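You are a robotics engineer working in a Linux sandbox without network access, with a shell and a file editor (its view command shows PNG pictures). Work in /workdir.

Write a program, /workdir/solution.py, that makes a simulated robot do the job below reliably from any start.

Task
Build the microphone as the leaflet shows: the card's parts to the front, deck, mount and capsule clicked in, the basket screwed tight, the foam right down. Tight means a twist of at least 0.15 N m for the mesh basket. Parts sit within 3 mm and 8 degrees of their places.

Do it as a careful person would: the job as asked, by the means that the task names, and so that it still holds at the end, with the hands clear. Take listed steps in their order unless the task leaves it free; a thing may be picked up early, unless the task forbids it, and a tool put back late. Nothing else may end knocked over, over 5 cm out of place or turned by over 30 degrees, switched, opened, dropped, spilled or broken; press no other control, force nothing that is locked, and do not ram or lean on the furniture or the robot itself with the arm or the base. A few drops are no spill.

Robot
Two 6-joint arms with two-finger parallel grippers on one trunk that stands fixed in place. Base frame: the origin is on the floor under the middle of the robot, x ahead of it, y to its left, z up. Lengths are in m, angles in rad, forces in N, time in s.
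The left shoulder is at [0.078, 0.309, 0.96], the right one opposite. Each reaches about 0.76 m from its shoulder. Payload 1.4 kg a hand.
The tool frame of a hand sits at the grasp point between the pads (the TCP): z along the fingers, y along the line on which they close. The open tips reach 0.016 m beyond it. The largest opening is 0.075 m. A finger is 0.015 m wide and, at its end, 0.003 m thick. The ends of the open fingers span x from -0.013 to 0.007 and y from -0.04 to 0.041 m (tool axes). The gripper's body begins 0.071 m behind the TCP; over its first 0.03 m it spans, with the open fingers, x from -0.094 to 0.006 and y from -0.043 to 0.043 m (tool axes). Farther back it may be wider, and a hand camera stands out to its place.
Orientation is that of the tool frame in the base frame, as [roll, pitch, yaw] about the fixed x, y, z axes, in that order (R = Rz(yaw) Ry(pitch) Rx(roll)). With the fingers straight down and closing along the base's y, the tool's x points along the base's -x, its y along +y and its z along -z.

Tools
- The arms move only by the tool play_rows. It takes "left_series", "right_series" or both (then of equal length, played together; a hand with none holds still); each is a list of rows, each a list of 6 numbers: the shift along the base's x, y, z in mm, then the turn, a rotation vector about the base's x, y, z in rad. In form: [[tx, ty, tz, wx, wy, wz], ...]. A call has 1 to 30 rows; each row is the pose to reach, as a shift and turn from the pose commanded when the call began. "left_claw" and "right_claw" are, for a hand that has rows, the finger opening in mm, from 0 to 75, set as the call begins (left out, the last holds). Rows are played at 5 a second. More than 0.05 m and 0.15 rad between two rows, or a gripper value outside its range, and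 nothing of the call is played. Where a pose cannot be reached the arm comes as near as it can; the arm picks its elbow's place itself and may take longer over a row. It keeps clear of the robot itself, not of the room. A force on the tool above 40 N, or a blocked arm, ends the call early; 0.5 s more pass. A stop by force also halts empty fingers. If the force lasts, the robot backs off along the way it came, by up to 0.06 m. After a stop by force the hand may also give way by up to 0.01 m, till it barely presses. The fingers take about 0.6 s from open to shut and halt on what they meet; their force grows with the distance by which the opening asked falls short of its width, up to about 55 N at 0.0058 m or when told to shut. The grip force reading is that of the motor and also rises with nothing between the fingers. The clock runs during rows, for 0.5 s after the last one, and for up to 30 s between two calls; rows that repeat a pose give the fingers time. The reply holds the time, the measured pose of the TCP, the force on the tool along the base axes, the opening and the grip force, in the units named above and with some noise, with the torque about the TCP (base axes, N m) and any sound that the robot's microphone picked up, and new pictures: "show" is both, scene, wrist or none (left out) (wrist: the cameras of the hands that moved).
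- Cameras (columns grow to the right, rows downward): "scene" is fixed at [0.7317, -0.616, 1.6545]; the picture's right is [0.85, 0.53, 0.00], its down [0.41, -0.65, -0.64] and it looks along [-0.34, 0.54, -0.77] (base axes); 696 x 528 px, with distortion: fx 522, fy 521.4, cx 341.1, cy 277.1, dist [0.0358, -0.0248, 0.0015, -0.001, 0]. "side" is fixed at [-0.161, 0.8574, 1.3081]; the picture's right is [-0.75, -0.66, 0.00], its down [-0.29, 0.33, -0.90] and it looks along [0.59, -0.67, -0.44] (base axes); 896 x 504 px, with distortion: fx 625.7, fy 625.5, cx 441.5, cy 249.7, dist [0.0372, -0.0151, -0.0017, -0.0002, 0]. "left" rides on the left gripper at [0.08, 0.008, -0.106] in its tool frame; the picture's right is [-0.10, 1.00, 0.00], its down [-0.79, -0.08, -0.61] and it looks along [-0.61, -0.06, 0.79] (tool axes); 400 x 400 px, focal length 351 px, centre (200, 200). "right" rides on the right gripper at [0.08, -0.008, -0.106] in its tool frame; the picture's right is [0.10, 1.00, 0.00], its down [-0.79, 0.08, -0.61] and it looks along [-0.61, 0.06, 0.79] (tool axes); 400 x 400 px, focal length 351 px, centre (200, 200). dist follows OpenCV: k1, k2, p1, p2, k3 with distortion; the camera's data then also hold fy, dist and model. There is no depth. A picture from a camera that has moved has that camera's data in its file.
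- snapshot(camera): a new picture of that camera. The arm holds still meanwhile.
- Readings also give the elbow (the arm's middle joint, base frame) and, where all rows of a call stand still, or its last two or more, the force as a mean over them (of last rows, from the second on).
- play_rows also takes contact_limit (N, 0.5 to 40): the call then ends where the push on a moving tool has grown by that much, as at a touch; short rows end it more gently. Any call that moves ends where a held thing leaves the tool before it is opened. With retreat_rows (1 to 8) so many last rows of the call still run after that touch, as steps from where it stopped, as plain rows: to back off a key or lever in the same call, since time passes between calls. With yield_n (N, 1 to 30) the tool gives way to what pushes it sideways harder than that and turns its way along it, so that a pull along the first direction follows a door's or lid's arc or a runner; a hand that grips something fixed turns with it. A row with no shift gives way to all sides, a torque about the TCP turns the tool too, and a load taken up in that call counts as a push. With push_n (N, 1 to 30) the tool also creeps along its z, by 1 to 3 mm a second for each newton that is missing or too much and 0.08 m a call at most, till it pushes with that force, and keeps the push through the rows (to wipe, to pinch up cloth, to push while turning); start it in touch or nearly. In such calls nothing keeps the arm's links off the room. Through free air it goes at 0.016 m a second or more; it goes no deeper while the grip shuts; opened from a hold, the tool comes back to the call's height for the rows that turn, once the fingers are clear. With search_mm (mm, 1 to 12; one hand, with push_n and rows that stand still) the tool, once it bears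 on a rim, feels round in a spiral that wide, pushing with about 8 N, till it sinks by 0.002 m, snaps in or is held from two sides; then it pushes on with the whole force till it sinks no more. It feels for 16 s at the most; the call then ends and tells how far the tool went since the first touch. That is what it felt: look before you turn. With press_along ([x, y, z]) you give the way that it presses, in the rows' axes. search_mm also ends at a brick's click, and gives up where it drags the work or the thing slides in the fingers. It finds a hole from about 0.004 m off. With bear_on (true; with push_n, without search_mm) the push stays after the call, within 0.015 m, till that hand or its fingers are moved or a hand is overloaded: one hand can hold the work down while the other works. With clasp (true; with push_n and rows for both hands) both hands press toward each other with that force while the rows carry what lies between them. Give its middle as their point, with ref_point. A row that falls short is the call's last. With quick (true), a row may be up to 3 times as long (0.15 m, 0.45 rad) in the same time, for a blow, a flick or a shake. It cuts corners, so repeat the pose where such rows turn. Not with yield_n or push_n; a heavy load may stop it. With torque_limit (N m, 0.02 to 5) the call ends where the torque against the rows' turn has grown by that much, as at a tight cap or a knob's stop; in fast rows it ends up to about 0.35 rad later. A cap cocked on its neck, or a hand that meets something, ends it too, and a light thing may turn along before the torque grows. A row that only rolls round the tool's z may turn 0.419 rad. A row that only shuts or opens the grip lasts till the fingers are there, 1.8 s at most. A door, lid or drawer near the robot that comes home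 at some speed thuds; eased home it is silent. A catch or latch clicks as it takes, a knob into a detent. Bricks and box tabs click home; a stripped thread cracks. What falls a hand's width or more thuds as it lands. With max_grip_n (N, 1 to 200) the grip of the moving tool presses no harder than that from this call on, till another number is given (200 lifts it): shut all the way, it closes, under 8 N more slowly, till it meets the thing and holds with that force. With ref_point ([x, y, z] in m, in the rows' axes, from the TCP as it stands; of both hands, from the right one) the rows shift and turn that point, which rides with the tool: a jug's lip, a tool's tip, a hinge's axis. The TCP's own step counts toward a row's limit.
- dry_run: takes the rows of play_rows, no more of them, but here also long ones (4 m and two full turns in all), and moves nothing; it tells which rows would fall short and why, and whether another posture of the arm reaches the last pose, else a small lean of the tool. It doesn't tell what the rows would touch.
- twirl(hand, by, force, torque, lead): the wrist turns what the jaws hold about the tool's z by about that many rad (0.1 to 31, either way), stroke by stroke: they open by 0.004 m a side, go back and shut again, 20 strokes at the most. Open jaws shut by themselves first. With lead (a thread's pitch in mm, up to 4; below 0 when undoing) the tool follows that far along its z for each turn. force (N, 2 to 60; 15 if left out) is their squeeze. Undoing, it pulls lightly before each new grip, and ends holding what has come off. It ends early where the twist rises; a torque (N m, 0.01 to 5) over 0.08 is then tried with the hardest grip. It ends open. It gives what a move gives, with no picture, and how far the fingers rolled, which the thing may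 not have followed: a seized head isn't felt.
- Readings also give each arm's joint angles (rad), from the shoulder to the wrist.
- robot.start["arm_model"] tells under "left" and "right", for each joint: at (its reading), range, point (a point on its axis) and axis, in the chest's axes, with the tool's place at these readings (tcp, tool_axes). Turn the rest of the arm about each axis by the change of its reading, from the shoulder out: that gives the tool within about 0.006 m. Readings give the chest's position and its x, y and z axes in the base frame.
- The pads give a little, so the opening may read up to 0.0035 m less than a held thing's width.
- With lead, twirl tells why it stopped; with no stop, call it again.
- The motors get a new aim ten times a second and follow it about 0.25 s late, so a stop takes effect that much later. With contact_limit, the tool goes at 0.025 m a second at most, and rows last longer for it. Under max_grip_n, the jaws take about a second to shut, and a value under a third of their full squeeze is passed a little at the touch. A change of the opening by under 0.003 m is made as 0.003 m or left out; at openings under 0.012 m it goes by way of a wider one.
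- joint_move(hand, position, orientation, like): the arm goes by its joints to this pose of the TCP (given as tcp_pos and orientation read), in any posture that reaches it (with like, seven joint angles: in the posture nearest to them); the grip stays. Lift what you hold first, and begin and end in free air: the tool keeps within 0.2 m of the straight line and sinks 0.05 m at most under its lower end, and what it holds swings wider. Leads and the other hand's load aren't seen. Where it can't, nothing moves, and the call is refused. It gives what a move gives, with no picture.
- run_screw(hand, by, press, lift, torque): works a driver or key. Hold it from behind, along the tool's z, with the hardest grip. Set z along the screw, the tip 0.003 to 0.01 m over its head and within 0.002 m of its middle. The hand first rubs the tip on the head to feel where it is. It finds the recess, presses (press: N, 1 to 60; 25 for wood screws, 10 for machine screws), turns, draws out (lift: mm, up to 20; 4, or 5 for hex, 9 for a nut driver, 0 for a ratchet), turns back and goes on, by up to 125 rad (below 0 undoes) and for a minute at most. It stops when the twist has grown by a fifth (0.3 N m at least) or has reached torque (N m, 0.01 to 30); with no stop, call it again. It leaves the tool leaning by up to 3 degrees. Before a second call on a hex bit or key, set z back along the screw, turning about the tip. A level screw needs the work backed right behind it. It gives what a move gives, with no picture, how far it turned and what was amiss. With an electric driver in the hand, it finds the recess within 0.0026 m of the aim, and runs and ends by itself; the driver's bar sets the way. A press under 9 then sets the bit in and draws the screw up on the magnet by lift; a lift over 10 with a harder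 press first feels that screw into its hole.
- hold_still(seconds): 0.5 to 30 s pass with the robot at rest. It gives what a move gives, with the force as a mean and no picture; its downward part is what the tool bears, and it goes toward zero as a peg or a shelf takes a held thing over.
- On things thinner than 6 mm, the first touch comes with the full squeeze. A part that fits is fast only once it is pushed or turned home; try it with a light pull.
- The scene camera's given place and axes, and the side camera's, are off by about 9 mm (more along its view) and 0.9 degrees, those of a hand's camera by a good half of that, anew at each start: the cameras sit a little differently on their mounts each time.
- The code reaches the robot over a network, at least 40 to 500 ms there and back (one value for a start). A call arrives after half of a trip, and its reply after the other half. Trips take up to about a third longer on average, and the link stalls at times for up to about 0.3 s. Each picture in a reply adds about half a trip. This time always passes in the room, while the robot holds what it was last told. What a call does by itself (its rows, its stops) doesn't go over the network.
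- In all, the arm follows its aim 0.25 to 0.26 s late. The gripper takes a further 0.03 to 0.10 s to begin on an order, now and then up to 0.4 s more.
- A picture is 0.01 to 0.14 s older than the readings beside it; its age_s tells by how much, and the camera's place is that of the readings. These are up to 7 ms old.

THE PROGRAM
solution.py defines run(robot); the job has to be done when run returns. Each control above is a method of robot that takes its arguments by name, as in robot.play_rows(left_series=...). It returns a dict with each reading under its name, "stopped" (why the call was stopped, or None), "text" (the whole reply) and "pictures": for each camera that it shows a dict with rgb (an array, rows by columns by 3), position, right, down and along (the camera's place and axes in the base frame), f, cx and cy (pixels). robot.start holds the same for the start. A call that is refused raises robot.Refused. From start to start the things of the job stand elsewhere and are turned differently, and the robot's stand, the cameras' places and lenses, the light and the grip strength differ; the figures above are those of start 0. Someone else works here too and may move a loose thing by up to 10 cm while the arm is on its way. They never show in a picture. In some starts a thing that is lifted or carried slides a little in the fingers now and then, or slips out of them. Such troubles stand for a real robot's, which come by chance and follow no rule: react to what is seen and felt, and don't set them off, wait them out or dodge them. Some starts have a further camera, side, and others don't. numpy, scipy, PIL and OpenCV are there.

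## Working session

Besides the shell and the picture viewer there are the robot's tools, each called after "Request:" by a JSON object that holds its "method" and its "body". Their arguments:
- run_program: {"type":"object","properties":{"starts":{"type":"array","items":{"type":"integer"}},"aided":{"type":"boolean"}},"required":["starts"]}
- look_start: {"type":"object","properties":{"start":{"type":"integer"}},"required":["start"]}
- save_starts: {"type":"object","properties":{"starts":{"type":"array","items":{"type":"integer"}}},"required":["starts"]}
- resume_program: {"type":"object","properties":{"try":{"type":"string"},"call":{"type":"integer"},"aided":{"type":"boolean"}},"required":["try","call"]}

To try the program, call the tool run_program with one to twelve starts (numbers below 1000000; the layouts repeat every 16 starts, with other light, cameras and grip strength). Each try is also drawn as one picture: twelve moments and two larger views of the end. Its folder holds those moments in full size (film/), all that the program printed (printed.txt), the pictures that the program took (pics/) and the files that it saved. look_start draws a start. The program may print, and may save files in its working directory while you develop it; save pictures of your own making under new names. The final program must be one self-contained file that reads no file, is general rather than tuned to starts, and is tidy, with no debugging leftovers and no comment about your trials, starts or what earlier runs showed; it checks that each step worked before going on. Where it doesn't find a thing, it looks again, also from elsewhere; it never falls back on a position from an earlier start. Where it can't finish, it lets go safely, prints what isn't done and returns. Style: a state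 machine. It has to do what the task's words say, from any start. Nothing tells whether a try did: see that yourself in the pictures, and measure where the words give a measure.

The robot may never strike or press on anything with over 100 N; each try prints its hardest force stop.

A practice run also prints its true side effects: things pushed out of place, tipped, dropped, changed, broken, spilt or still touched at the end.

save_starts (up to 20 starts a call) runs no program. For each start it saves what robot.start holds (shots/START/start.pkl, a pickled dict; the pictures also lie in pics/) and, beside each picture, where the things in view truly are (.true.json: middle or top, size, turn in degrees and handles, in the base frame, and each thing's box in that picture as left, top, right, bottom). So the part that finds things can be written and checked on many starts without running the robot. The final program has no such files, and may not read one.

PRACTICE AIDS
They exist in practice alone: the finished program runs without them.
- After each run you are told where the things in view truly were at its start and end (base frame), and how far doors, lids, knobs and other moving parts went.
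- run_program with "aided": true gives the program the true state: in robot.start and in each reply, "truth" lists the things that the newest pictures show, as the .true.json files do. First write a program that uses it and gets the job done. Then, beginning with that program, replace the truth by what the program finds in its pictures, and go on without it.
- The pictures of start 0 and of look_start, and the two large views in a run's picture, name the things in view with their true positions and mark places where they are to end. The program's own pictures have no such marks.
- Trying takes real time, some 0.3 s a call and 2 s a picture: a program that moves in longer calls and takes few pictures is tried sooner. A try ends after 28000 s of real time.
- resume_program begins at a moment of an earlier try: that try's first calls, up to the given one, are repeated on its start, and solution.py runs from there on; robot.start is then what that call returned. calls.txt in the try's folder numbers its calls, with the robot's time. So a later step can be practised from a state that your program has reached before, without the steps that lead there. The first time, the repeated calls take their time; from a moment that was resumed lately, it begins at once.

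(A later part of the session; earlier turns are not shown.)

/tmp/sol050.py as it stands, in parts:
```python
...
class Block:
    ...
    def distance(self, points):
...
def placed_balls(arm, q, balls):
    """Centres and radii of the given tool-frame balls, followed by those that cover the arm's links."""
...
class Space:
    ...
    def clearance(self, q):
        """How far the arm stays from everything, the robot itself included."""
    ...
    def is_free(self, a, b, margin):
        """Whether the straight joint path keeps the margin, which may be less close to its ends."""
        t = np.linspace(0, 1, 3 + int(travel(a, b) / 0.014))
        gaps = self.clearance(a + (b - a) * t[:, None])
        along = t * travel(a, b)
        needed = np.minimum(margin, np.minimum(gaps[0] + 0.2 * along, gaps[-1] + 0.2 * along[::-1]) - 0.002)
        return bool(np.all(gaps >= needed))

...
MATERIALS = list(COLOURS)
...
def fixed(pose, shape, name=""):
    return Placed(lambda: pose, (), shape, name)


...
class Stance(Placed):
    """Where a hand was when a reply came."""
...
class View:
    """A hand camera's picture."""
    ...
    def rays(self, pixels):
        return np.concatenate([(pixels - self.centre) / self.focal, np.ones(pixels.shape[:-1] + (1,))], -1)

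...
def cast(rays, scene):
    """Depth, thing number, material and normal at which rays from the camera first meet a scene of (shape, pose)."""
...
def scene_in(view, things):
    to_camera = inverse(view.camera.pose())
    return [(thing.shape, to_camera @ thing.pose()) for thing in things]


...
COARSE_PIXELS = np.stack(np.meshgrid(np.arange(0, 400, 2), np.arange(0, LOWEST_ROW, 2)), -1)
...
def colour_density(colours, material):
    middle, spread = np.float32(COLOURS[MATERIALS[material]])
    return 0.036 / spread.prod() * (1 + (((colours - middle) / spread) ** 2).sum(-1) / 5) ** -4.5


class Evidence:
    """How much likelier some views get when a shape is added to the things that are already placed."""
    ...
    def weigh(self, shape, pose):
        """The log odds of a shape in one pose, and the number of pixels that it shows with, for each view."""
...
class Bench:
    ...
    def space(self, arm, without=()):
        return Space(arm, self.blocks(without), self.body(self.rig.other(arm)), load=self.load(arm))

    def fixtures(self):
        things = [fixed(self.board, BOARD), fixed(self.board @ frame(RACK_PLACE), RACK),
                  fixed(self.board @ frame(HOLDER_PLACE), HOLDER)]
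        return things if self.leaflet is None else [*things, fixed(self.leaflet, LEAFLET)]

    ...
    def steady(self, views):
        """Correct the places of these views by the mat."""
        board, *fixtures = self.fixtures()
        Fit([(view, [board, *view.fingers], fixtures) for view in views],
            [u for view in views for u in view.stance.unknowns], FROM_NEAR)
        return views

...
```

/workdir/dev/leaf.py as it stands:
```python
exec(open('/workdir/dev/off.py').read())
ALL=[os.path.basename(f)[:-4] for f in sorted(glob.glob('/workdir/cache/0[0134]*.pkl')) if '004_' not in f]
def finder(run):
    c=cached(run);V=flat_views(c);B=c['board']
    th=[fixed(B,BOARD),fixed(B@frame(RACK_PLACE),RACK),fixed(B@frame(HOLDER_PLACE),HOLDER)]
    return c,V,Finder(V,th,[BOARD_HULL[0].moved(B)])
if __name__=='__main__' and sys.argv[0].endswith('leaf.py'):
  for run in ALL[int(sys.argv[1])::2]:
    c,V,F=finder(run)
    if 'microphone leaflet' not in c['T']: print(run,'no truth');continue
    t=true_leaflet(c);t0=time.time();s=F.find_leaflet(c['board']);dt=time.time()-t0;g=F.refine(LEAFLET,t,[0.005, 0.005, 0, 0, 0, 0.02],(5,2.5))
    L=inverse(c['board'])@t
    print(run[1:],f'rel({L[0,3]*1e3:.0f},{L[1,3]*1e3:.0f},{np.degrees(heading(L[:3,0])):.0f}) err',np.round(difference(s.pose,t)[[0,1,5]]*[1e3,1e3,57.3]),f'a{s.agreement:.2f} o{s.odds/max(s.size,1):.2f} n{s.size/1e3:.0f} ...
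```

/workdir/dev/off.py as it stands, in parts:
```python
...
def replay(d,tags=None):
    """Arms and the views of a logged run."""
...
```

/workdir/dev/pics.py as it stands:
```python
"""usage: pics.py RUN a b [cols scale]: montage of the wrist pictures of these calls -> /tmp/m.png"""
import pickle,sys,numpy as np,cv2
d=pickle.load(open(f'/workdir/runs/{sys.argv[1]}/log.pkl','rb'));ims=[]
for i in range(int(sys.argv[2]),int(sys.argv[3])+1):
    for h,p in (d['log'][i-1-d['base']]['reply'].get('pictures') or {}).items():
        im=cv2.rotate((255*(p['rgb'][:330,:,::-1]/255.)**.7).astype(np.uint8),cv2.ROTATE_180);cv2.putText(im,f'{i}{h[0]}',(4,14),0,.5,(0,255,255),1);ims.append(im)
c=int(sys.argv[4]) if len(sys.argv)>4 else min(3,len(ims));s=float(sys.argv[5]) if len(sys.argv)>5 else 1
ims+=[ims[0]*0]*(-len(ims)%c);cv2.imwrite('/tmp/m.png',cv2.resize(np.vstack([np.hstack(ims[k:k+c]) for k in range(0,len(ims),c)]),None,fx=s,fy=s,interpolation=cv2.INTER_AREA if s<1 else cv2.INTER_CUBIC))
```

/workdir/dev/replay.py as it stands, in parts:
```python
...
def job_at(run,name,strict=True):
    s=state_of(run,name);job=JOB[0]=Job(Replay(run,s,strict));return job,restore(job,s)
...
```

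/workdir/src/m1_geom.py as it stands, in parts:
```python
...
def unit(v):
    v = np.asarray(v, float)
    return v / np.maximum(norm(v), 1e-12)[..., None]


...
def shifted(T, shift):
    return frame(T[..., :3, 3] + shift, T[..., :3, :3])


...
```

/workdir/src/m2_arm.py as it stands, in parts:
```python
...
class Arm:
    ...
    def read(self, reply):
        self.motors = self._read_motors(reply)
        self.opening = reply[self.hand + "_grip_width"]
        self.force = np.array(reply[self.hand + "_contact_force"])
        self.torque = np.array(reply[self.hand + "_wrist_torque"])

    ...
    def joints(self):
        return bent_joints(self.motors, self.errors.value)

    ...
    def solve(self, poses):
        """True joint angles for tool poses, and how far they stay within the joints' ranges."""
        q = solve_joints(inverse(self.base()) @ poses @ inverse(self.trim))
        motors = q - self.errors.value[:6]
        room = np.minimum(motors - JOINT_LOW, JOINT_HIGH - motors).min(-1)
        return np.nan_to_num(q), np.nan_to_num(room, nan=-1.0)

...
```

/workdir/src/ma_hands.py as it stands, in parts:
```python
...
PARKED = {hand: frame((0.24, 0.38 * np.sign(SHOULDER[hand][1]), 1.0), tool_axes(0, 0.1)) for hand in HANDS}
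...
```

```bash
cd /workdir && export OMP_NUM_THREADS=1; cat > dev/t60.py <<'EOF'
exec(open('/workdir/dev/replay.py').read().split("if __name__")[0])
np.set_printoptions(precision=1,suppress=True,linewidth=200)
job,st=job_at('051_start81','0699_check',False)
b=job.bench;arm=job.rig.arms['left'];sp=b.space(arm);q=arm.joints();goal=arm.solve(PARKED['left'])[0]
print(q*100,arm.pose()[:3,3]*1e3,arm.pose()[:3,2],sp.clearance(np.array([q,goal]))*1e3)
pose=arm.pose()
ways = unit([Z, -pose[:3, 2], Z - pose[:3, 2], Z - X, Z + 1.5 * Y, Z - 1.5 * Y])
ex, room = arm.solve(shifted(pose, np.vstack([ways * distance for distance in (0.03, 0.07, 0.13)])))
print(room*100,sp.clearance(ex)*1e3,[sp.is_free(q,e,0.0125) for e in ex],[sp.is_free(e,goal,0.0125) for e in ex],sep='\n')
t=np.linspace(0,1,30)[:,None];print(sp.clearance(q+(goal-q)*t)*1e3)
c,r=placed_balls(arm,q,sp.balls)
for k,bl in enumerate(sp.blocks):
    g=bl.distance(c)-r
    if g.min()<0.03: print(k,bl.pose[:3,3]*1e3,bl.half*1e3,g.min()*1e3,g.argmin(),len(sp.balls))
EOF
python3 dev/t60.py
```

```text
[-62.4  79.6  73.5 120.8   1.2   0.3] [472.5   0.9 982.9] [ 0.3 -0.2 -0.9] [ 6.1 50. ]
[-100.    20.4    9.4   27.2   28.5 -100.  -100.    -1.3 -100.    20.6   23.6 -100.  -100.  -100.  -100.     6.3   12.  -100. ]
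[50.  18.4 17.9 10.1  3.2 50.  50.  50.  50.  42.7 32.  50.  50.  50.  50.  50.  50.  50. ]
[False, False, False, False, False, False, False, False, False, False, False, False, False, False, False, False, False, False]
[True, True, True, True, True, True, True, True, True, True, True, True, True, True, True, True, True, True]
[ 6.1 -6.8 -3.  12.  30.3 49.2 50.  50.  50.  50.  50.  50.  50.  50.  50.  50.  50.  50.  50.  50.  50.  50.  50.  50.  50.  50.  50.  50.  50.  50. ]
22 [485.   -7.4 949. ] [16.  16.   4.8] 18.85619806758149 6 225
24 [483.7  -7.  946.6] [23. 23. 35.] 6.073247445316194 15 225
```

```bash
cd /workdir && export OMP_NUM_THREADS=1; grep -n "mount" runs/051_start83/trace.txt | cut -c1-200 | head -30; cat src/m7_find.py | sed -n 1,297p
```

```text
12:31   find mount agr0.53 odds0.71 n3171 at[ 328.7 -175.6  775.1] up[ 3.6 -9.3 -0.8] err[  -8.3 -373.6    1.1]
15:44   find mount agr0.53 odds0.72 n1510 at[ 325.  -171.   782.2] up[-7.9 -5.8 -1.9] err[ -12.  -369.     8.2]
17:63   find mount agr0.66 odds0.58 n288 at[555.2 323.6 770.7] up[ 1.2 -9.8 -1.5] err[218.2 125.6  -3.3]
86:245 CHOOSE mount t721
87:247 TROUBLE the mount is not where it was expected
88:247 RECOVER mount t732
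89:250 LOCATE mount t743
91:263   find mount agr0.00 odds0.00 n0 at[493.2 459.6 774.5] up[ 0.  0. 10.] err[156.2 261.6   0.5]
93:284   find mount agr0.61 odds0.89 n235 at[557.8 348.9 770.6] up[ 2.7  9.5 -1.3] err[220.8 150.9  -3.4]
94:284 CHOOSE mount t864
95:287 TROUBLE the mount is not where it was expected
96:287 RECOVER mount t879
97:290 LOCATE mount t888
99:300   find mount agr0.00 odds0.00 n0 at[429.8 466.9 774.5] up[ 0.  0. 10.] err[ 92.8 268.9   0.5]
101:321   find mount agr0.61 odds0.18 n1396 at[335.  194.1 776.9] up[-0.3 10.   0. ] err[-2.  -3.9  2.9]
102:321 CHOOSE mount t988
103:324 TROUBLE the mount is not where it was expected
104:324 RECOVER mount t1008
105:327 LOCATE mount t1017
107:340   find mount agr0.92 odds0.38 n1872 at[337.1 194.1 774.5] up[  0.3 -10.   -0. ] err[ 0.1 -3.9  0.5]
108:340 CHOOSE mount t1064
110:344 TAKE mount t1083
111:348   ex  mount 92/93/77 d[-0.1 -0.   0.  -0.   0.   0.2] 
113:356 INSERT mount t1110
114:360   ex  mount 81/72/108 87/92/198 0/0/0 98/94/178 87/84/323 d[-0.7  0.2 -0.1 -0.5  0.4  0.1] off[ 1.9 -2.1 23.1][-0.5  0.5 -0.5] TRUE xy[-3. -3.] z155 yaw178 tilt1
115:365   ex  mount 71/69/75 89/92/198 0/0/0 99/94/187 83/82/301 d[ 0.1 -0.1  0.3  0.2 -0.4  0.1] off[-0.   1.2 15.6][ 0.3 -0.1 -0.6] TRUE xy[0. 0.] z148 yaw179 tilt1
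116:370   ex  mount 74/70/76 86/92/191 0/0/0 99/93/186 84/81/298 d[ 0.   0.1 -0.1 -0.3  0.5  0.1] off[ 0.5  0.2 15.6][-0.4 -0.7 -0.2] TRUE xy[-1. -1.] z148 yaw179 tilt1
120:376 CHECK mount t1160
121:381   ex T mount 97/88/67 85/92/74 0/0/0 96/94/118 67/77/258 d[ 0.  -0.2 -5.2 -0.6 -0.2  0.1] off[-0.3 -0.3  1.2][-0.7 -0.  -0.3] TRUE xy[-1.  0.] z133 yaw178 tilt0
122:381 PUSH_HOME mount t1179


# ----------------------------------------------------------------------------- finding things

COLOUR_LOW, COLOUR_STEP = np.array([-1.5, -1.9, -2.7, 0]), np.array([0.1, 0.1, 0.3, 0.06])
COLOUR_BINS = (34, 32, 14, 7)
COARSE_PIXELS = np.stack(np.meshgrid(np.arange(0, 400, 2), np.arange(0, LOWEST_ROW, 2)), -1)
SIGHT_LINES = unit(np.array([v for v in itertools.product(range(-2, 3), repeat=3) if np.abs(v).max() == 2]))
DEVICE_TOP = 0.836
AT_REST = np.array([0.004, 0.004, 0.0004, 0.004, 0.004, 0.08])
IN_NEST = np.array([0.001, 0.001, 0.0005, 0.02, 0.02, 0.03])
LEANING = np.array([0.003, 0.003, 0.002, 0.08, 0.08, 0.08])


@functools.cache
def surface(shape, count=400):
    """Evenly spread points on a shape with their normals and materials, the sight lines open to them, and its area."""
    triangles, normals = (np.vstack([getattr(solid, name) for solid in shape.solids]) for name in ("triangles", "facing"))
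    materials = np.concatenate([np.full(len(solid.facing), solid.material) for solid in shape.solids])
    areas = np.cumsum(norm(np.cross(triangles[:, 1] - triangles[:, 0], triangles[:, 2] - triangles[:, 0])) / 2)
    which, a, b = Halton(3, seed=0).random(3 * count).T
    which = np.searchsorted(areas, which * areas[-1])
    points = np.einsum("kn,nkj->nj", [1 - np.sqrt(a), np.sqrt(a) * b, np.sqrt(a) * (1 - b)], triangles[which])
    bare = ~np.any([solid.contains(points + normals[which] * 1e-5) for solid in shape.solids], 0)
    points, which = points[bare][:count], which[bare][:count]
    eyes = shape.centre + SIGHT_LINES * 10 * shape.radius
    open_ = [(cast(points - eye, [(shape, frame(-eye))])[0] > 0.999) | (((eye - points) * normals[which]).sum(1) < 0)
             for eye in eyes]
    return np.float32(points), np.float32(normals[which]), materials[which], np.array(open_), areas[-1] * bare.mean()


def colour_density(colours, material):
    middle, spread = np.float32(COLOURS[MATERIALS[material]])
    return 0.036 / spread.prod() * (1 + (((colours - middle) / spread) ** 2).sum(-1) / 5) ** -4.5


class Evidence:
    """How much likelier some views get when a shape is added to the things that are already placed."""

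    def __init__(self, views, things):
        self.views = views
        self.eyes = np.array([view.camera.pose() for view in views])
        colours = np.array([view.colours[:LOWEST_ROW] for view in views])
        cells = np.clip(((colours - COLOUR_LOW) / COLOUR_STEP).astype(int), 0, np.array(COLOUR_BINS) - 1)
        cells = np.ravel_multi_index(np.moveaxis(cells, -1, 0), COLOUR_BINS)
        counts = np.bincount(cells.ravel(), minlength=np.prod(COLOUR_BINS)).reshape(COLOUR_BINS) / cells.size
        self.colours = colours
        self.common = np.float32(gaussian_filter(counts, 0.6).ravel() / COLOUR_STEP.prod() + 0.003)[cells]
        self.depth, self.usual = np.full(cells.shape, np.inf, np.float32), self.common.copy()
        self._odds = {}
        for k, view in enumerate(views):
            self._paint(k, [*things, *view.fingers])

    def _paint(self, k, things):
        view = self.views[k]
        depth, _, material, _ = cast(view.rays(COARSE_PIXELS.reshape(-1, 2)), scene_in(view, things))
        depth, material = (a.reshape(COARSE_PIXELS.shape[:2]).repeat(2, 0).repeat(2, 1) for a in (depth, material))
        front = depth < self.depth[k]
        self.depth[k][front], self.usual[k][front] = depth[front], self.common[k][front]
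        for kind in set(np.unique(material[front])) - {0}:
            where = front & (material == kind)
            self.usual[k][where] = (self.common[k][where] + colour_density(self.colours[k][where], kind)) / 2

    def add(self, thing):
        for k in range(len(self.views)):
            self._paint(k, [thing])
        self._odds = {}

    def odds(self, shape):
        """For each view and each of the shape's materials, the log odds of every pixel; and those materials."""
        if shape not in self._odds:
            kinds = np.unique([solid.material for solid in shape.solids])
            ratios = [colour_density(self.colours, kind) / self.usual for kind in kinds if kind]
            ratios = [np.max(ratios, 0).clip(min=1)] * (0 in kinds) + ratios
            self._odds = {shape: (np.log(np.clip(np.stack(ratios, 1), 0.1, 12)), kinds)}
        return self._odds[shape]

    def guess(self, shape, poses, count, leniency=0):
        """The log odds of a shape in many poses, reckoned from so many points of its surface; each pixel gains the leniency."""
        points, normals, materials, open_, area = surface(shape)
        points, normals, count = points[:count], normals[:count], min(count, len(points))
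        odds, kinds = self.odds(shape)
        layer = np.searchsorted(kinds, materials[:count]) * odds[0, 0].size
        total = np.zeros(len(poses))
        for k, view in enumerate(self.views):
            local = np.float32(inverse(self.eyes[k]) @ poses)
            middle = transform(local, shape.centre)
            rows = np.nonzero((np.abs(middle[:, :2]).max(1) < 0.57 * middle[:, 2] + shape.radius) & (middle[:, 2] > 0.03))[0]
            local = local[rows]
            eye = inverse(local)[:, :3, 3]
            x, y, z = np.moveaxis(local[:, :3, :3] @ points.T + local[:, :3, 3:], 1, 0)
            z = np.maximum(z, 0.02)
            u, v = (np.rint(a / z * np.float32(view.focal) + np.float32(c)).astype(np.int32) for a, c in zip((x, y), view.centre))
            shown = (u >= 0) & (u < 400) & (v >= 0) & (v < LOWEST_ROW)
            pixel = (v * 400 + u) * shown
            shown &= open_[((eye - shape.centre) @ SIGHT_LINES.T).argmax(1), :count] & (z < self.depth[k].take(pixel) + 0.004)
            size = np.maximum(np.float32(eye) @ normals.T - (points * normals).sum(1), 0) / (z * z * z)
            total[rows] += ((odds[k].take(pixel + layer) + leniency) * size * shown).sum(1) * view.focal ** 2 * area / count
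        return total

    def weigh(self, shape, pose):
        """The log odds of a shape in one pose, and the number of pixels that it shows with, for each view."""
        odds, kinds = self.odds(shape)
        result = np.zeros((len(self.views), 2))
        for k, view in enumerate(self.views):
            local = inverse(self.eyes[k]) @ pose
            corners = view.project(transform(local, shape.corners))
            low, high = (np.clip(c, 0, (400, LOWEST_ROW)).astype(int) for c in (corners.min(0), corners.max(0) + 1))
            step = 1 + int(np.sqrt((high - low).prod()) / 70)
            u, v = grid(*(np.arange(a, b, step) for a, b in zip(low, high)))
            depth, _, material, _ = cast(view.rays(np.c_[u, v]), [(shape, local)])
            shown = depth < self.depth[k, v, u] + 0.004
            result[k] = np.array([odds[k, np.searchsorted(kinds, material[shown]), v[shown], u[shown]].sum(), shown.sum()]) * step ** 2
        return result.T

    def darkness(self, mark, poses):
        """How much the pictures speak for a dark mark in each of these poses, in pixels."""
        total = np.zeros(len(poses))
        for k, view in enumerate(self.views):
            local = transform(inverse(self.eyes[k]) @ poses, mark.points)
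            pixels, middle = view.project(local), local.mean(1)
            shown = (view.shows(pixels) & (local[..., 2] < read_pixels(self.depth[k].clip(max=9), pixels) + 0.004)).all(1)
            facing = np.maximum(-((poses[:, :3, 2] @ self.eyes[k][:3, :3]) * middle).sum(1), 0)
            contrast = read_pixels(np.ascontiguousarray(view.colours[..., 2]), pixels) @ mark.weights
            total += shown * mark.area * facing * view.focal ** 2 / middle[:, 2] ** 3 * (contrast / mark.contrast - 0.5)
        return total

    def climb(self, shape, poses, spread, rounds, count, constrain=lambda poses: poses):
        """Improve each pose by ever smaller random nudges. Returns them, best first."""
        random = np.random.default_rng(0)
        for scale in np.geomspace(1, 0.2, rounds):
            nudges = random.normal(size=(12, len(poses), 6)) * spread * scale
            nudges[0] = 0
            trials = constrain(nudged(poses @ frame(shape.centre), nudges) @ frame(-shape.centre))
            scores = self.guess(shape, trials.reshape(-1, 4, 4), count).reshape(len(nudges), -1)
            poses = trials[scores.argmax(0), np.arange(len(poses))]
        return poses[np.argsort(-scores.max(0))]


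def distinct(poses, turns, pivot, apart, angle, count):
    """The first few poses that differ from each other by a shift of the pivot or by a turn."""
    chosen = []
    while len(poses) and len(chosen) < count:
        chosen.append(poses[0])
        alike = np.einsum("nij,tij->nt", poses[:, :3, :3], (poses[0] @ turns)[:, :3, :3]).max(1) >= 1 + 2 * np.cos(angle) - 1e-9
        poses = poses[~alike | (norm(transform(poses, pivot) - transform(poses[0], pivot)) > apart)]
    return np.array(chosen)


def attitudes(part, rests):
    """The different poses at the origin that these rests of a part come to, turned all round."""
    poses = np.vstack([turned(Z, ALL_ROUND) @ rest for rest in rests])
    return distinct(poses, part.turns, ORIGIN, 0.1, 0.3, len(poses))


class Sighting(NamedTuple):
    """A pose with its log odds, its size in pixels and the share of its edges that the pictures have."""
    pose: np.ndarray
    odds: float
    size: float
    agreement: float

    def is_sure(self):
        return self.agreement > 0.58 and self.odds > 0.1 * self.size > 15

    def merit(self):
        return (max(self.odds, 0) + 0.3 * self.size) * self.agreement ** 1.5


class Finder:
    """Finds where a part lies on the bench, from some views."""

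    def __init__(self, views, things, shelves):
        self.views, self.things, self.shelves = views, list(things), shelves
        self.evidence = Evidence(views, things)

    def ground(self, points):
        """The height of what lies under these points."""
        height = np.full(points.shape[:-1], TABLE)
        for shelf in self.shelves:
            over = shelf.distance(points * [1, 1, 0] + Z * shelf.pose[2, 3]) < 0
            height[over] = np.maximum(height[over], shelf.top())
        return height

    def grounded(self, shape, poses):
        points = transform(poses, shape.outer)
        return shifted(poses, Z * (self.ground(points) - points[..., 2]).max(-1)[..., None])

    def overlap(self, shape, poses):
        """The share of a shape that would lie inside the things already placed, in each pose."""
        points = transform(poses, (surface(shape)[0][:12] + shape.centre) / 2)
        inside = np.zeros(points.shape[:-1], bool)
        for thing in self.things:
            local = transform(inverse(thing.pose()), points)
            near = norm(local - thing.shape.centre) < thing.shape.radius
            inside[near] |= np.any([solid.contains(local[near]) for solid in thing.shape.solids], 0)
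        return inside.mean(-1)

    def candidates(self, part, low, high):
        """Likely poses of a part whose middle lies between two corners on the ground."""
        shape, evidence = part.shape, self.evidence
        step = np.clip(shape.radius / 3.5, 0.006, 0.02)
        x, y = grid(*(np.arange(a, b + step, step) for a, b in zip(low, high)))
        places = np.c_[x, y, 0 * x]
        places = frame(places + Z * self.ground(places)[:, None])
        ways = attitudes(part, [*part.rests, *part.leans])
        poses = places[:, None] @ ways[np.random.default_rng(0).integers(len(ways), size=(len(x), 2))]
        poses = poses.reshape(-1, 4, 4)
        poses = poses[np.argsort(-evidence.guess(shape, poses, 16, 0.7))[:1500]]
        poses = poses[np.lexsort([-evidence.guess(shape, poses, 64, 0.7), self.overlap(shape, poses) > 0.25])]
        peaks = transform(distinct(poses, part.turns, shape.centre, shape.radius, np.pi, 3), shape.centre)
        poses = (frame(peaks * [1, 1, 0])[:, None] @ ways).reshape(-1, 4, 4)
        ground = functools.partial(self.grounded, shape)
        poses = evidence.climb(shape, poses, [step, step, 0, 0, 0, 0.25], 6, 100, ground)
        poses = poses[np.argsort(self.overlap(shape, poses) > 0.25, kind="stable")]
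        level = distinct(poses, part.turns, shape.centre, 0.008, 0.6, 4)
        middle = frame(transform(level[0], shape.centre))
        level = np.vstack([level, middle @ turned(Z, [np.pi]) @ inverse(middle) @ level[0]])
        level = evidence.climb(shape, level, [0.003, 0.003, 0, 0, 0, 0.12], 8, 400, ground)
        leaning = evidence.climb(shape, np.vstack([level, level]), [0.004, 0.004, 0, 0.25, 0.25, 0.2], 14, 300, ground)
        return level, distinct(leaning, part.turns, shape.centre, 0.008, 0.4, 3)

    def refine(self, shape, pose, spread, stages=(7, 4, 2.5)):
        """The sighting that fits the edges best, near a pose."""
        shown = self.evidence.weigh(shape, pose)[1]
        thing = loose(pose, shape, spread, pivot=shape.centre)
        sights = [(self.views[k], [thing], [*self.things, *self.views[k].fingers]) for k in np.argsort(-shown)[:5] if shown[k]]
        fit = Fit(sights, thing.unknowns, stages)
        odds, size = self.evidence.weigh(shape, thing.pose()).sum(1)
        return Sighting(rigid(thing.pose()), odds, size, fit.agreement(thing)[0])

    def find(self, part, low, high, nests=()):
        """The best sighting of a part between two corners on the ground, or in one of its nests."""
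        level, leaning = self.candidates(part, low, high)
        options = [self.refine(part.shape, pose, AT_REST) for pose in level]
        options += [self.refine(part.shape, pose, IN_NEST) for pose in (self.likeliest(part, nests) if len(nests) else ())]
        best = max(options, key=Sighting.merit)
        tilted = [self.refine(part.shape, pose, LEANING) for pose in leaning]
        tilted = [s for s in tilted if abs((self.grounded(part.shape, s.pose) - s.pose)[2, 3]) < 0.004]
        tilted = max(tilted, key=Sighting.merit, default=best)
        askew = np.abs(tilted.pose[2, :3] - best.pose[2, :3]).max() > 0.07
        best = tilted if askew and tilted.merit() > 1.04 * best.merit() else best
        if part.mark:
            return best._replace(pose=self.by_mark(part, best.pose))
        if part.ends and part.ends.evidence(self.views, self.things, best.pose) < 0:
            pose = self.grounded(part.shape, best.pose @ part.ends.flip)
            return self.refine(part.shape, pose, LEANING if askew else AT_REST, (14, 7, 4, 2.5))
        return best

    def by_mark(self, part, pose):
        """Of the poses that look alike but for the part's mark, the one with the mark where the pictures have it."""
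        poses = pose @ part.mark.turns
        return poses[self.evidence.darkness(part.mark, poses).argmax()]

    def likeliest(self, part, poses):
        """A few different ones of these poses that suit the colours in the pictures best."""
        poses = poses[np.argsort(-self.evidence.guess(part.shape, poses, 200))]
        return distinct(poses, part.turns, part.shape.centre, 0.003, 0.12, 5)

    def find_leaflet(self, board):
        """The best sighting of the leaflet, which stands beside the board."""
        def best_near(poses):
            return max((self.refine(LEAFLET, pose, [0.02, 0.02, 0, 0, 0, 0.04], (20, 14, 9, 5, 2.5)) for pose in poses),
                       key=lambda sighting: sighting.agreement ** 6 * sighting.size)

        x, y, side = grid((-0.03, 0.015, 0.06), np.arange(0.47, 0.72, 0.025), (-1, 1))
        rough = best_near(board @ frame(np.c_[x, side * y, 0 * x + TABLE - MAT])).pose
        x, yaw = grid((-0.02, 0, 0.02), (-0.06, 0, 0.06))
        return best_near(rough @ frame(X * x[:, None], about(Z, yaw)))

    def devices(self, board):
        """Blocks that cover whatever stands behind the board, from where the bare table ends."""
        xs, ys = np.arange(0.114, 0.22, 0.003), np.arange(-0.47, 0.48, 0.02)
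        y, x = grid(ys, xs)
        points = transform(board, np.c_[x, y, 0 * x + TABLE - MAT])
        bare, seen = np.zeros((2, len(x)))
        for view, eye, depth in zip(self.views, self.evidence.eyes, self.evidence.depth):
            local = transform(inverse(eye), points)
            pixels = view.project(local)[:, None]
            shown = view.shows(pixels)[:, 0] & (local[:, 2] > 0) & (read_pixels(depth.clip(max=9), pixels)[:, 0] > local[:, 2])
            weight = shown * (eye[0, 3] < points[:, 0]) / local[:, 2] ** 2
            bare += weight * view.likeness(np.full(len(x), MATERIALS.index("table")), pixels)[:, 0]
            seen += weight
        taken = ((bare + 1) / (seen + 2) < 0.35).reshape(len(ys), len(xs))
        taken = taken & np.c_[taken[:, 2:], np.ones((len(ys), 2), bool)]
        taken[:, -1] = True
        known = (seen.reshape(taken.shape) > 0).mean(1) > 0.5
        blocks = []
        for low, high in itertools.pairwise((-1, -0.3, -0.15, 0, 0.15, 0.3, 1)):
            near = known & (ys > low - 0.08) & (ys < high + 0.08)
            front = np.percentile(xs[taken.argmax(1)][near], 25) if near.sum() > 2 else xs[0]
            blocks.append(box_between((front - 0.007, low - 0.01, -0.05), (0.6, high + 0.01, DEVICE_TOP - MAT), board))
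        return blocks

    def accept(self, shape, pose):
        self.things.append(fixed(pose, shape))
        self.evidence.add(self.things[-1])
```

View /workdir/runs/051_start83/film.png

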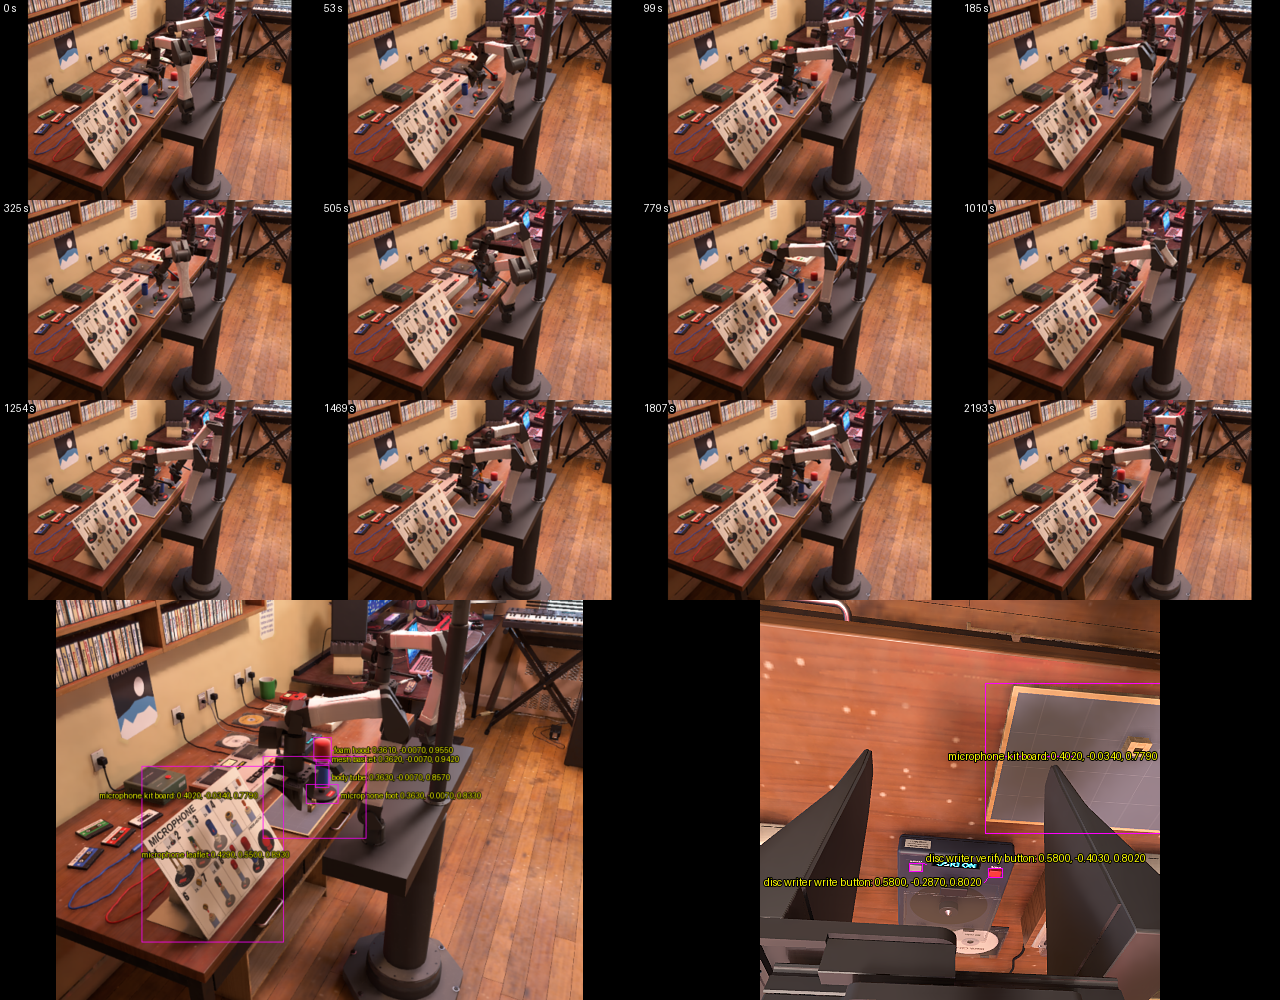

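```bash
cd /workdir && export OMP_NUM_THREADS=1; cat dev/refind.py dev/colours.py | head -70; sed -n '/^COLOURS/,/^}/p' src/m4_shapes.py; grep -n "class View" -A62 src/m5_vision.py; python3 dev/pics.py 051_start83 327 349
```

```text
"""usage: refind.py RUN STATE a b PART: runs the finder on the pictures of calls a..b"""
exec(open('/workdir/dev/replay.py').read().split("if __name__")[0])
np.set_printoptions(precision=3,suppress=True,linewidth=200)
job,st=job_at(sys.argv[1],sys.argv[2],False);d=job.robot.d;b=job.bench;views=[]
for i in range(int(sys.argv[3]),int(sys.argv[4])+1):
    r=d['log'][i-1-d['base']]['reply']
    for a in job.rig.arms.values(): a.read(r)
    for h,p in (r.get('pictures') or {}).items(): views.append(View(Stance(job.rig.arms[h]),p,b.tint[h]))
b.steady(views);part=next(p for p in b.parts if p.name==sys.argv[5]);place=part.middle()
_r=Finder.refine
def r(self,shape,pose,*a):
    s=_r(self,shape,pose,*a);print('refine',transform(pose,shape.centre),pose[:3,2],'->',transform(s.pose,shape.centre),np.array(s[1:]),round(s.merit()));return s
Finder.refine=r
f=b.finder(views,[part]);print('at last pose',place,f.evidence.weigh(part.shape,part.pose));f.refine(part.shape,part.pose,AT_REST)
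s=f.find(part,place[:2]-.14,place[:2]+.14,job.scout.nests(part));print(transform(s.pose,part.shape.centre),s[1:])
"""usage: colours.py RUN...: replays each run with its own solution.py and stores pixel colours by material in cache/col_RUN.pkl"""
import sys,os,pickle
def gather(run):
    G={};os.makedirs('/tmp/rp_'+run,exist_ok=True);os.chdir('/tmp/rp_'+run)
    exec(compile(open(f'/workdir/runs/{run}/solution.py').read(),'sol','exec'),G)
    np=G['np'];cv2=G['cv2'];G['DRAW'][0]=False
    d=pickle.load(open(f'/workdir/runs/{run}/log.pkl','rb'))
    class End(BaseException): pass
    class R:
        class Refused(Exception): pass
        start=d['start'];n=0
        def __getattr__(s,name):
            def f(**k):
                if s.n>=len(d['log']) or d['log'][s.n]['name']!=name: raise End()
                s.n+=1;return d['log'][s.n-1]['reply']
            return f
    out=[];ex=G['Bench'].examine;robot=R()
    def examine(self,arms,parts,*a,**k):
        r=ex(self,arms,parts,*a,**k);fit,sights=G['LAST'][0]
        if tuple(r[parts[0]])[0]<.45: return r
        for view,traced,hiding in sights:
            P=G['COARSE_PIXELS'];_,thing,mat,_=G['cast'](view.rays(P.reshape(-1,2)),G['scene_in'](view,traced+hiding))
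            thing=thing.reshape(P.shape[:2]);mat=mat.reshape(P.shape[:2]);key=np.uint16((thing+1)*32+mat)
            ok=(cv2.erode(key,np.ones((3,3),np.uint8))==cv2.dilate(key,np.ones((3,3),np.uint8)))&(thing>=0)&(thing<len(traced))
            for kk in np.unique(key[ok]):
                w=ok&(key==kk);t=kk//32-1;c=view.colours[P[w][:,1],P[w][:,0]]
                c=c[np.random.permutation(len(c))[:150]]
                held=t<len(parts) and self.holder(parts[t]) is view.stance.arm
                out.append((G['MATERIALS'][kk%32],parts[t].name if t<len(parts) else '-',bool(held),robot.n,c))
        return r
    G['Bench'].examine=examine
    try: G['run'](robot)
    except End: print('ended at',robot.n)
    pickle.dump(out,open(f'/workdir/cache/col_{run}.pkl','wb'))
for run in sys.argv[1:]: gather(run)
COLOURS = {
    "any": None,
    "mat": ((0, 0, 0.05, 0.01), (0.06, 0.07, 0.25, 0.03)),
    "wood": ((0.15, -0.37, 0.2, 0.12), (0.1, 0.12, 0.45, 0.1)),
    "table": ((0.39, -0.36, -0.05, 0.02), (0.11, 0.11, 0.32, 0.04)),
    "finger": ((0.1, -0.12, -0.8, 0.03), (0.12, 0.12, 0.4, 0.05)),
    "black": ((0.1, 0.01, -0.7, 0.04), (0.12, 0.08, 0.45, 0.07)),
    "hole": ((0.18, 0, -1.7, 0.22), (0.16, 0.1, 0.45, 0.12)),
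    "green": ((-0.55, -0.53, -0.25, 0.04), (0.27, 0.15, 0.4, 0.06)),
    "blue": ((-0.44, 0.64, -0.27, 0.03), (0.2, 0.16, 0.38, 0.05)),
    "orange": ((0.57, -0.97, -0.1, 0.07), (0.14, 0.27, 0.35, 0.07)),
    "red": ((0.9, -0.07, -0.2, 0.02), (0.35, 0.1, 0.5, 0.04)),
    "label": ((0.85, -0.08, 0, 0.11), (0.5, 0.12, 0.45, 0.07)),
    "brass": ((0.36, -0.8, -0.35, 0.1), (0.24, 0.4, 0.45, 0.09)),
    "steel": ((0.08, -0.07, -0.17, 0.12), (0.17, 0.11, 0.5, 0.09)),
    "mesh": ((0.09, -0.06, -0.38, 0.2), (0.18, 0.1, 0.5, 0.1)),
    "white": ((0, -0.1, 0.55, 0.18), (0.13, 0.1, 0.4, 0.09)),
    "paper": ((0.04, -0.14, 0.35, 0.04), (0.11, 0.1, 0.5, 0.07)),
    "slot": ((0.8, -1.15, -0.55, 0.3), (0.2, 0.3, 0.35, 0.08)),
    "yellow": ((0.19, -1.0, -0.2, 0.12), (0.14, 0.35, 0.4, 0.08)),
}
63:class View:
64-    """A hand camera's picture."""
65-
66-    def __init__(self, stance, picture, tint):
67-        self.stance, self.focal = stance, picture["f"]
68-        self.centre = np.array([picture["cx"], picture["cy"]]) - 0.5
69-        self.camera = stance.carrying(stance.arm.camera_seat, [stance.arm.errors])
70-        self.rgb, self.fingers = picture["rgb"], stance.fingers()
71-        self.balance(tint)
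72-
73-    def balance(self, tint):
74-        """Take colours against the one that the mat has in this camera."""
75-        self.image = cv2.GaussianBlur(self.rgb / np.float32(tint), (0, 0), 0.55)
76-        soft = cv2.GaussianBlur(self.image, (0, 0), 0.6) + np.float32(0.06)
77-        light = np.log(soft.mean(2))
78-        contrast = np.sqrt(cv2.blur((light - cv2.blur(light, (7, 7))) ** 2, (5, 5)))
79-        self.colours = np.dstack([np.log(soft[..., 0] / soft[..., 1]), np.log(soft[..., 2] / soft[..., 1]),
80-                                  light, contrast])
81-        self._misfits = {}
82-
83-    def misfit(self, material, shaded):
84-        """How many spreads, squared, each pixel's colour lies from a material's, which may be in the shade."""
85-        if (material, shaded) not in self._misfits:
86-            middle, spread = np.float32(COLOURS[MATERIALS[material]])[:, :3]
87-            error, shade = (self.colours[..., :3] - middle) / spread, SHADE / spread
88-            depth = shaded * np.clip(error @ shade / (shade @ shade + 1.5), 0, 1.2)
89-            self._misfits[material, shaded] = ((error - depth[..., None] * shade) ** 2).sum(2) + 1.5 * depth ** 2
90-        return self._misfits[material, shaded]
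91-
92-    def likeness(self, materials, pixels, shaded=False):
93-        """How well the pixels in each row suit that row's material, from 0 to 1."""
94-        result = np.ones(pixels.shape[:-1], np.float32)
95-        for material in set(materials) - {0}:
96-            rows = materials == material
97-            result[rows] = 1 / (1 + (read_pixels(self.misfit(material, shaded), pixels[rows]) / 7) ** 2)
98-        return result
99-
100-    def project(self, local):
101-        return local[..., :2] / np.maximum(local[..., 2:], 1e-3) * self.focal + self.centre
102-
103-    def rays(self, pixels):
104-        return np.concatenate([(pixels - self.centre) / self.focal, np.ones(pixels.shape[:-1] + (1,))], -1)
105-
106-    def shows(self, pixels, border=3):
107-        return (pixels > border).all(-1) & (pixels[..., 0] < 399 - border) & (pixels[..., 1] < LOWEST_ROW)
108-
109-
110-def read_pixels(image, pixels):
111-    pixels = pixels.astype(np.float32)
112-    return cv2.remap(image, pixels[..., 0], pixels[..., 1], cv2.INTER_LINEAR, borderMode=cv2.BORDER_REPLICATE)
113-
114-
115-def passing(directions, centre, radius):
116-    """Which rays from the camera pass through a ball."""
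117-    return np.nonzero(centre @ centre - np.maximum(directions @ centre, 0) ** 2 <= radius ** 2)[0]
118-
119-
120-def cast(rays, scene):
121-    """Depth, thing number, material and normal at which rays from the camera first meet a scene of (shape, pose)."""
122-    depth, thing = np.full(len(rays), np.inf), np.full(len(rays), -1)
123-    material, normal = np.zeros(len(rays), int), np.zeros((len(rays), 3))
124-    directions = unit(rays)
125-    for number, (shape, pose) in enumerate(scene):
```

View /tmp/m.png

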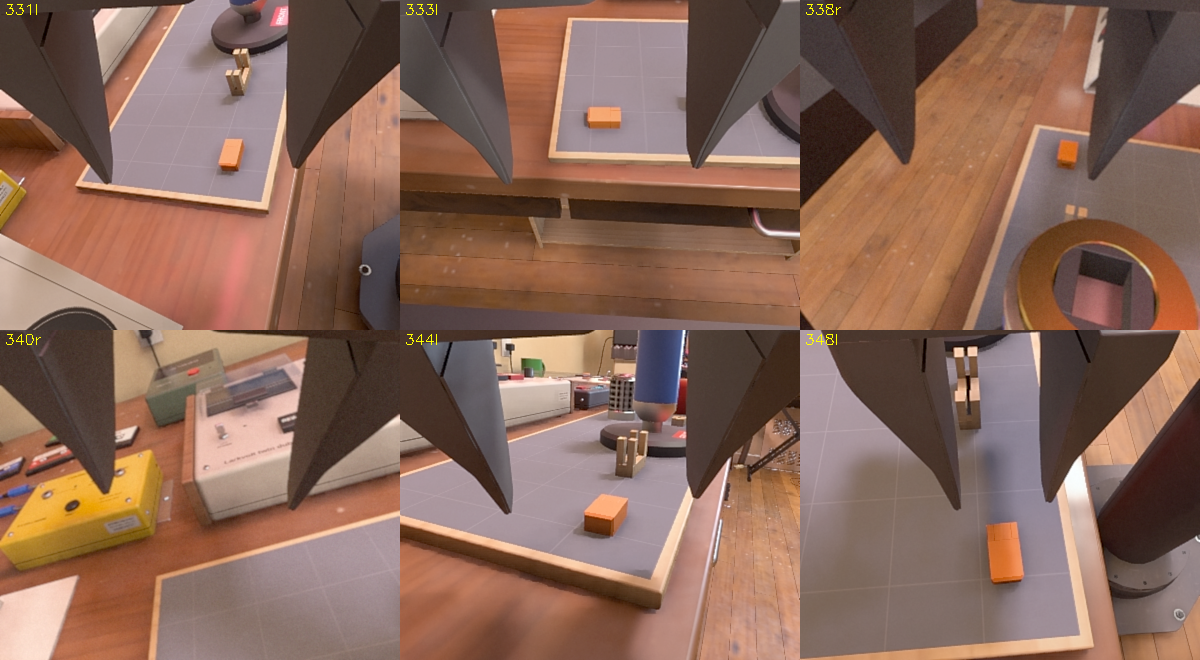

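```bash
cd /workdir && export OMP_NUM_THREADS=1; cat dev/findall.py dev/mkcache2.py; ls cache | head -80 | tr '\n' ' '; cat > dev/t61.py <<'EOF'
exec(open('/workdir/dev/replay.py').read().split("if __name__")[0])
np.set_printoptions(precision=2,suppress=True,linewidth=200)
job,st=job_at('051_start83','0344_take',False);d=job.robot.d;b=job.bench;views=[]
part=b.parts[4]
for i in list(range(1,63))+list(range(327,349)):
    r=d['log'][i-1-d['base']]['reply']
    for a in job.rig.arms.values(): a.read(r)
    for h,p in (r.get('pictures') or {}).items():
        v=View(Stance(job.rig.arms[h]),p,b.tint[h]);b.steady([v])
        P=COARSE_PIXELS.reshape(-1,2)
        _,thing,mat,_=cast(v.rays(P),scene_in(v,[fixed(part.pose,part.shape),*v.fingers,*b.fixtures()]))
        w=thing==0
        if w.sum()>10:
            c=v.colours[P[w,1],P[w,0]];m=v.colours[P[mat==1,1],P[mat==1,0]]
            e=Evidence([v],b.fixtures())
            print(i,h,w.sum(),np.median(c,0),np.median(v.rgb[P[w,1],P[w,0]],0),'mat',np.median(m,0),np.median(v.rgb[P[mat==1,1],P[mat==1,0]],0),'dens %.2f common %.2f'%(np.median(colour_density(c,MATERIALS.index('orange'))),np.median(e.common[0][P[w,1],P[w,0]])),e.weigh(part.shape,part.pose).ravel())
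print(b.tint)
EOF
python3 dev/t61.py
```

```text
"""the survey's finder on all cached surveys; prints what is doubtful or off"""
exec(open('/workdir/dev/leaf.py').read())
NAME=dict(zip(SHAPES.values(),SHAPES))
def test(run):
    c,V,F=finder(run);B=c['board'];s=F.find_leaflet(B);F.accept(LEAFLET,s.pose);out=[];low=[]
    for p in sorted(kit(),key=lambda p:SEARCH_ORDER.index(p.name)):
        s=F.find(p,*transform(B,SEARCHED)[:,:2],np.array([B@n for n in p.nests]));t=c['T'].get(NAME[p.shape])
        d=norm(transform(s.pose,p.shape.centre)-transform(c['fix'],np.array(t['centre'])))*1e3 if t else -1
        if s.is_sure(): F.accept(p.shape,s.pose)
        if d>6.5 or not s.is_sure() or s.agreement<.68: out.append(f"{p.name}{'' if s.is_sure() else '?'} {d:.0f}mm a{s.agreement:.2f} o{s.odds/max(s.size,1):.2f} n{s.size:.0f}")
    print(run[1:],*out,sep=' | ',flush=True)
if __name__=='__main__' and sys.argv[0].endswith('findall.py'):
    for run in ALL[int(sys.argv[1])::2]: test(run)
"""caches of the surveys of whole tries: mkcache2.py RUN[:first]..."""
exec(open('/workdir/dev/off.py').read())
def survey_views(run,first=0):
    d=load(run)
    class R: start=d['start']
    rig=Rig(R);bench=Bench(rig);views=[];T=truth(d['start'])
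    for l in d['log'][first:first+40]:
        r=l['reply']
        for a in rig.arms.values(): a.read(r)
        for h,p in (r.get('pictures') or {}).items():
            if len(views)<12: views.append(View(Stance(rig.arms[h]),p,bench.tint[h]));T.update(truth(r))
    return bench,views,T
def mk(name):
    run,_,first=name.partition(':');b,V,T=survey_views(run,int(first or 0));fit,ag=b.calibrate(V);B=true_board(T)
    c=dict(rgb=[v.rgb for v in V],f=[v.focal for v in V],cams=[v.camera.pose() for v in V],hands=[v.stance.arm.hand for v in V],tags=['survey']*len(V),tools=[v.stance.pose() for v in V],opening=[v.stance.opening for v in V],board=b.board,T=T,fix=b.board@inverse(B),tint=b.tint)
    pickle.dump(c,open(f'/workdir/cache/{name.replace(":","_")}.pkl','wb'));print(name,np.round(difference(b.board,B)[[0,1,5]]*1e3).astype(int).tolist(),round(ag,2),flush=True)
if __name__=='__main__' and sys.argv[0].endswith('mkcache2.py'):
    for run in sys.argv[1:]: mk(run)
004_start0.pkl 004_start3.pkl 009_start0.pkl 009_start1.pkl 009_start2.pkl 009_start3.pkl 009_start4.pkl 009_start5.pkl 009_start6.pkl 009_start7.pkl 010_start24.pkl 010_start25.pkl 010_start26.pkl 010_start27.pkl 010_start28.pkl 010_start29.pkl 010_start30.pkl 010_start31.pkl 030_start2.pkl 030_start3.pkl 030_start4.pkl 030_start8.pkl 038_start2.pkl 038_start3.pkl 038_start4.pkl 038_start8.pkl 043_start0.pkl 043_start5.pkl 043_start6.pkl 043_start8.pkl 044_start33.pkl 044_start39.pkl 044_start39_34.pkl 044_start45.pkl 044_start46.pkl 044_start47.pkl 044_start5.pkl col_024_start11.pkl colours.pkl ends.pkl found0.pkl found1.pkl found10.pkl found11.pkl found12.pkl found13.pkl found14.pkl found15.pkl found2.pkl found3.pkl found4.pkl found5.pkl found6.pkl found7.pkl found8.pkl found9.pkl lines.pkl poses.pkl steps.pkl 9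 right 13 [ 0.33 -0.32  0.09  0.13] [160.  93.  70.] mat [-0.02  0.01 -0.04  0.02] [111.  86.  85.] dens 0.20 common 2.80 [-71.38  50.  ]
12 left 217 [ 0.33 -0.54  0.34  0.06] [245. 141.  82.] mat [-0.04  0.03  0.15  0.01] [137. 115. 122.] dens 0.61 common 1.73 [-74.37 870.  ]
16 left 99 [ 0.32 -0.53  0.3   0.03] [234. 135.  80.] mat [-0.04  0.03  0.11  0.01] [131. 110. 117.] dens 0.54 common 2.40 [-297.75  375.  ]
18 left 193 [ 0.32 -0.51  0.36  0.07] [246. 143.  86.] mat [-0.04  0.04  0.17  0.01] [138. 116. 124.] dens 0.45 common 1.44 [-111.28  771.  ]
48 left 95 [ 0.27 -0.44  0.35  0.07] [236. 144.  94.] mat [-0.04  0.03  0.11  0.01] [131. 110. 117.] dens 0.20 common 2.11 [-386.42  388.  ]
50 left 157 [ 0.31 -0.54  0.37  0.05] [255. 147.  87.] mat [-0.04  0.02  0.23  0.01] [149. 124. 131.] dens 0.45 common 2.10 [-301.12  612.  ]
54 left 209 [ 0.3  -0.49  0.38  0.07] [250. 148.  91.] mat [-0.04  0.04  0.17  0.01] [139. 116. 125.] dens 0.33 common 1.75 [-284.92  833.  ]
59 right 28 [ 0.29 -0.49  0.12  0.12] [190.5 106.5  72.5] mat [-0.02  0.    0.01  0.01] [114.  91.  90.] dens 0.37 common 1.59 [-75.89 117.  ]
331 left 166 [ 0.3  -0.49  0.36  0.08] [245.5 145.   89. ] mat [-0.04  0.04  0.17  0.01] [139. 117. 125.] dens 0.34 common 1.73 [-114.35  660.  ]
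333 left 175 [ 0.32 -0.55  0.31  0.06] [236. 138.  80.] mat [-0.04  0.03  0.14  0.01] [134. 114. 121.] dens 0.65 common 1.56 [142.23 709.  ]
338 right 128 [ 0.67 -1.28 -0.07  0.06] [199.  76.  13.] mat [ 0.06 -0.13 -0.29  0.02] [91. 65. 56.] dens 1.57 common 0.59 [721.39 506.  ]
344 left 355 [ 0.43 -0.5   0.14  0.05] [186. 109.  57.] mat [-0.04  0.03  0.2   0.01] [143. 121. 128.] dens 0.30 common 2.57 [-609.17 1419.  ]
348 left 476 [ 0.64 -0.95 -0.09  0.02] [202.   80.   26.5] mat [ 0.01 -0.09 -0.23  0.  ] [99. 78. 73.] dens 9.20 common 1.82 [3587.46 1905.  ]
{'left': array([128.35, 103.57, 106.84]), 'right': array([119.72,  94.85,  95.7 ])}
```

```bash
cd /workdir && export OMP_NUM_THREADS=1; cat dev/leaf.py | head -20; python3 dev/mkcache2.py 051_start83 051_start81 051_start82 & python3 dev/mkcache2.py 051_start80 051_start78 051_start72; wait
```

```text
exec(open('/workdir/dev/off.py').read())
ALL=[os.path.basename(f)[:-4] for f in sorted(glob.glob('/workdir/cache/0[0134]*.pkl')) if '004_' not in f]
def finder(run):
    c=cached(run);V=flat_views(c);B=c['board']
    th=[fixed(B,BOARD),fixed(B@frame(RACK_PLACE),RACK),fixed(B@frame(HOLDER_PLACE),HOLDER)]
    return c,V,Finder(V,th,[BOARD_HULL[0].moved(B)])
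if __name__=='__main__' and sys.argv[0].endswith('leaf.py'):
  for run in ALL[int(sys.argv[1])::2]:
    c,V,F=finder(run)
    if 'microphone leaflet' not in c['T']: print(run,'no truth');continue
    t=true_leaflet(c);t0=time.time();s=F.find_leaflet(c['board']);dt=time.time()-t0;g=F.refine(LEAFLET,t,[0.005, 0.005, 0, 0, 0, 0.02],(5,2.5))
    L=inverse(c['board'])@t
    print(run[1:],f'rel({L[0,3]*1e3:.0f},{L[1,3]*1e3:.0f},{np.degrees(heading(L[:3,0])):.0f}) err',np.round(difference(s.pose,t)[[0,1,5]]*[1e3,1e3,57.3]),f'a{s.agreement:.2f} o{s.odds/max(s.size,1):.2f} n{s.size/1e3:.0f}k | true a{g.agreement:.2f} o{g.odds/max(g.size,1):.2f} n{g.size/1e3:.0f}k {dt:.0f}s',flush=True)
051_start83 [-5, -5, -15] 0.66
051_start80 [-11, 0, 3] 0.61
051_start81 [-1, 6, 13] 0.63
051_start78 [-7, 0, 4] 0.66
051_start82 [-9, 1, 1] 0.66
051_start72 [-5, -9, -12] 0.7
```

```bash
cd /workdir && export OMP_NUM_THREADS=1; sed -i 's/0\[0134\]\*/0[01345]*/' dev/leaf.py; time (python3 dev/findall.py 0 > /tmp/fa0.txt & python3 dev/findall.py 1 > /tmp/fa1.txt; wait); sort /tmp/fa0.txt /tmp/fa1.txt > /tmp/fa_before.txt; grep '|' /tmp/fa_before.txt
```

```text
44_start39_34 | basket 7mm a0.72 o1.36 n26745
51_start78 | card 1mm a0.66 o1.49 n7105
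51_start83 | mount? 370mm a0.53 o0.71 n3171
real	8m43.387s
user	16m47.170s
sys	0m7.815s
```

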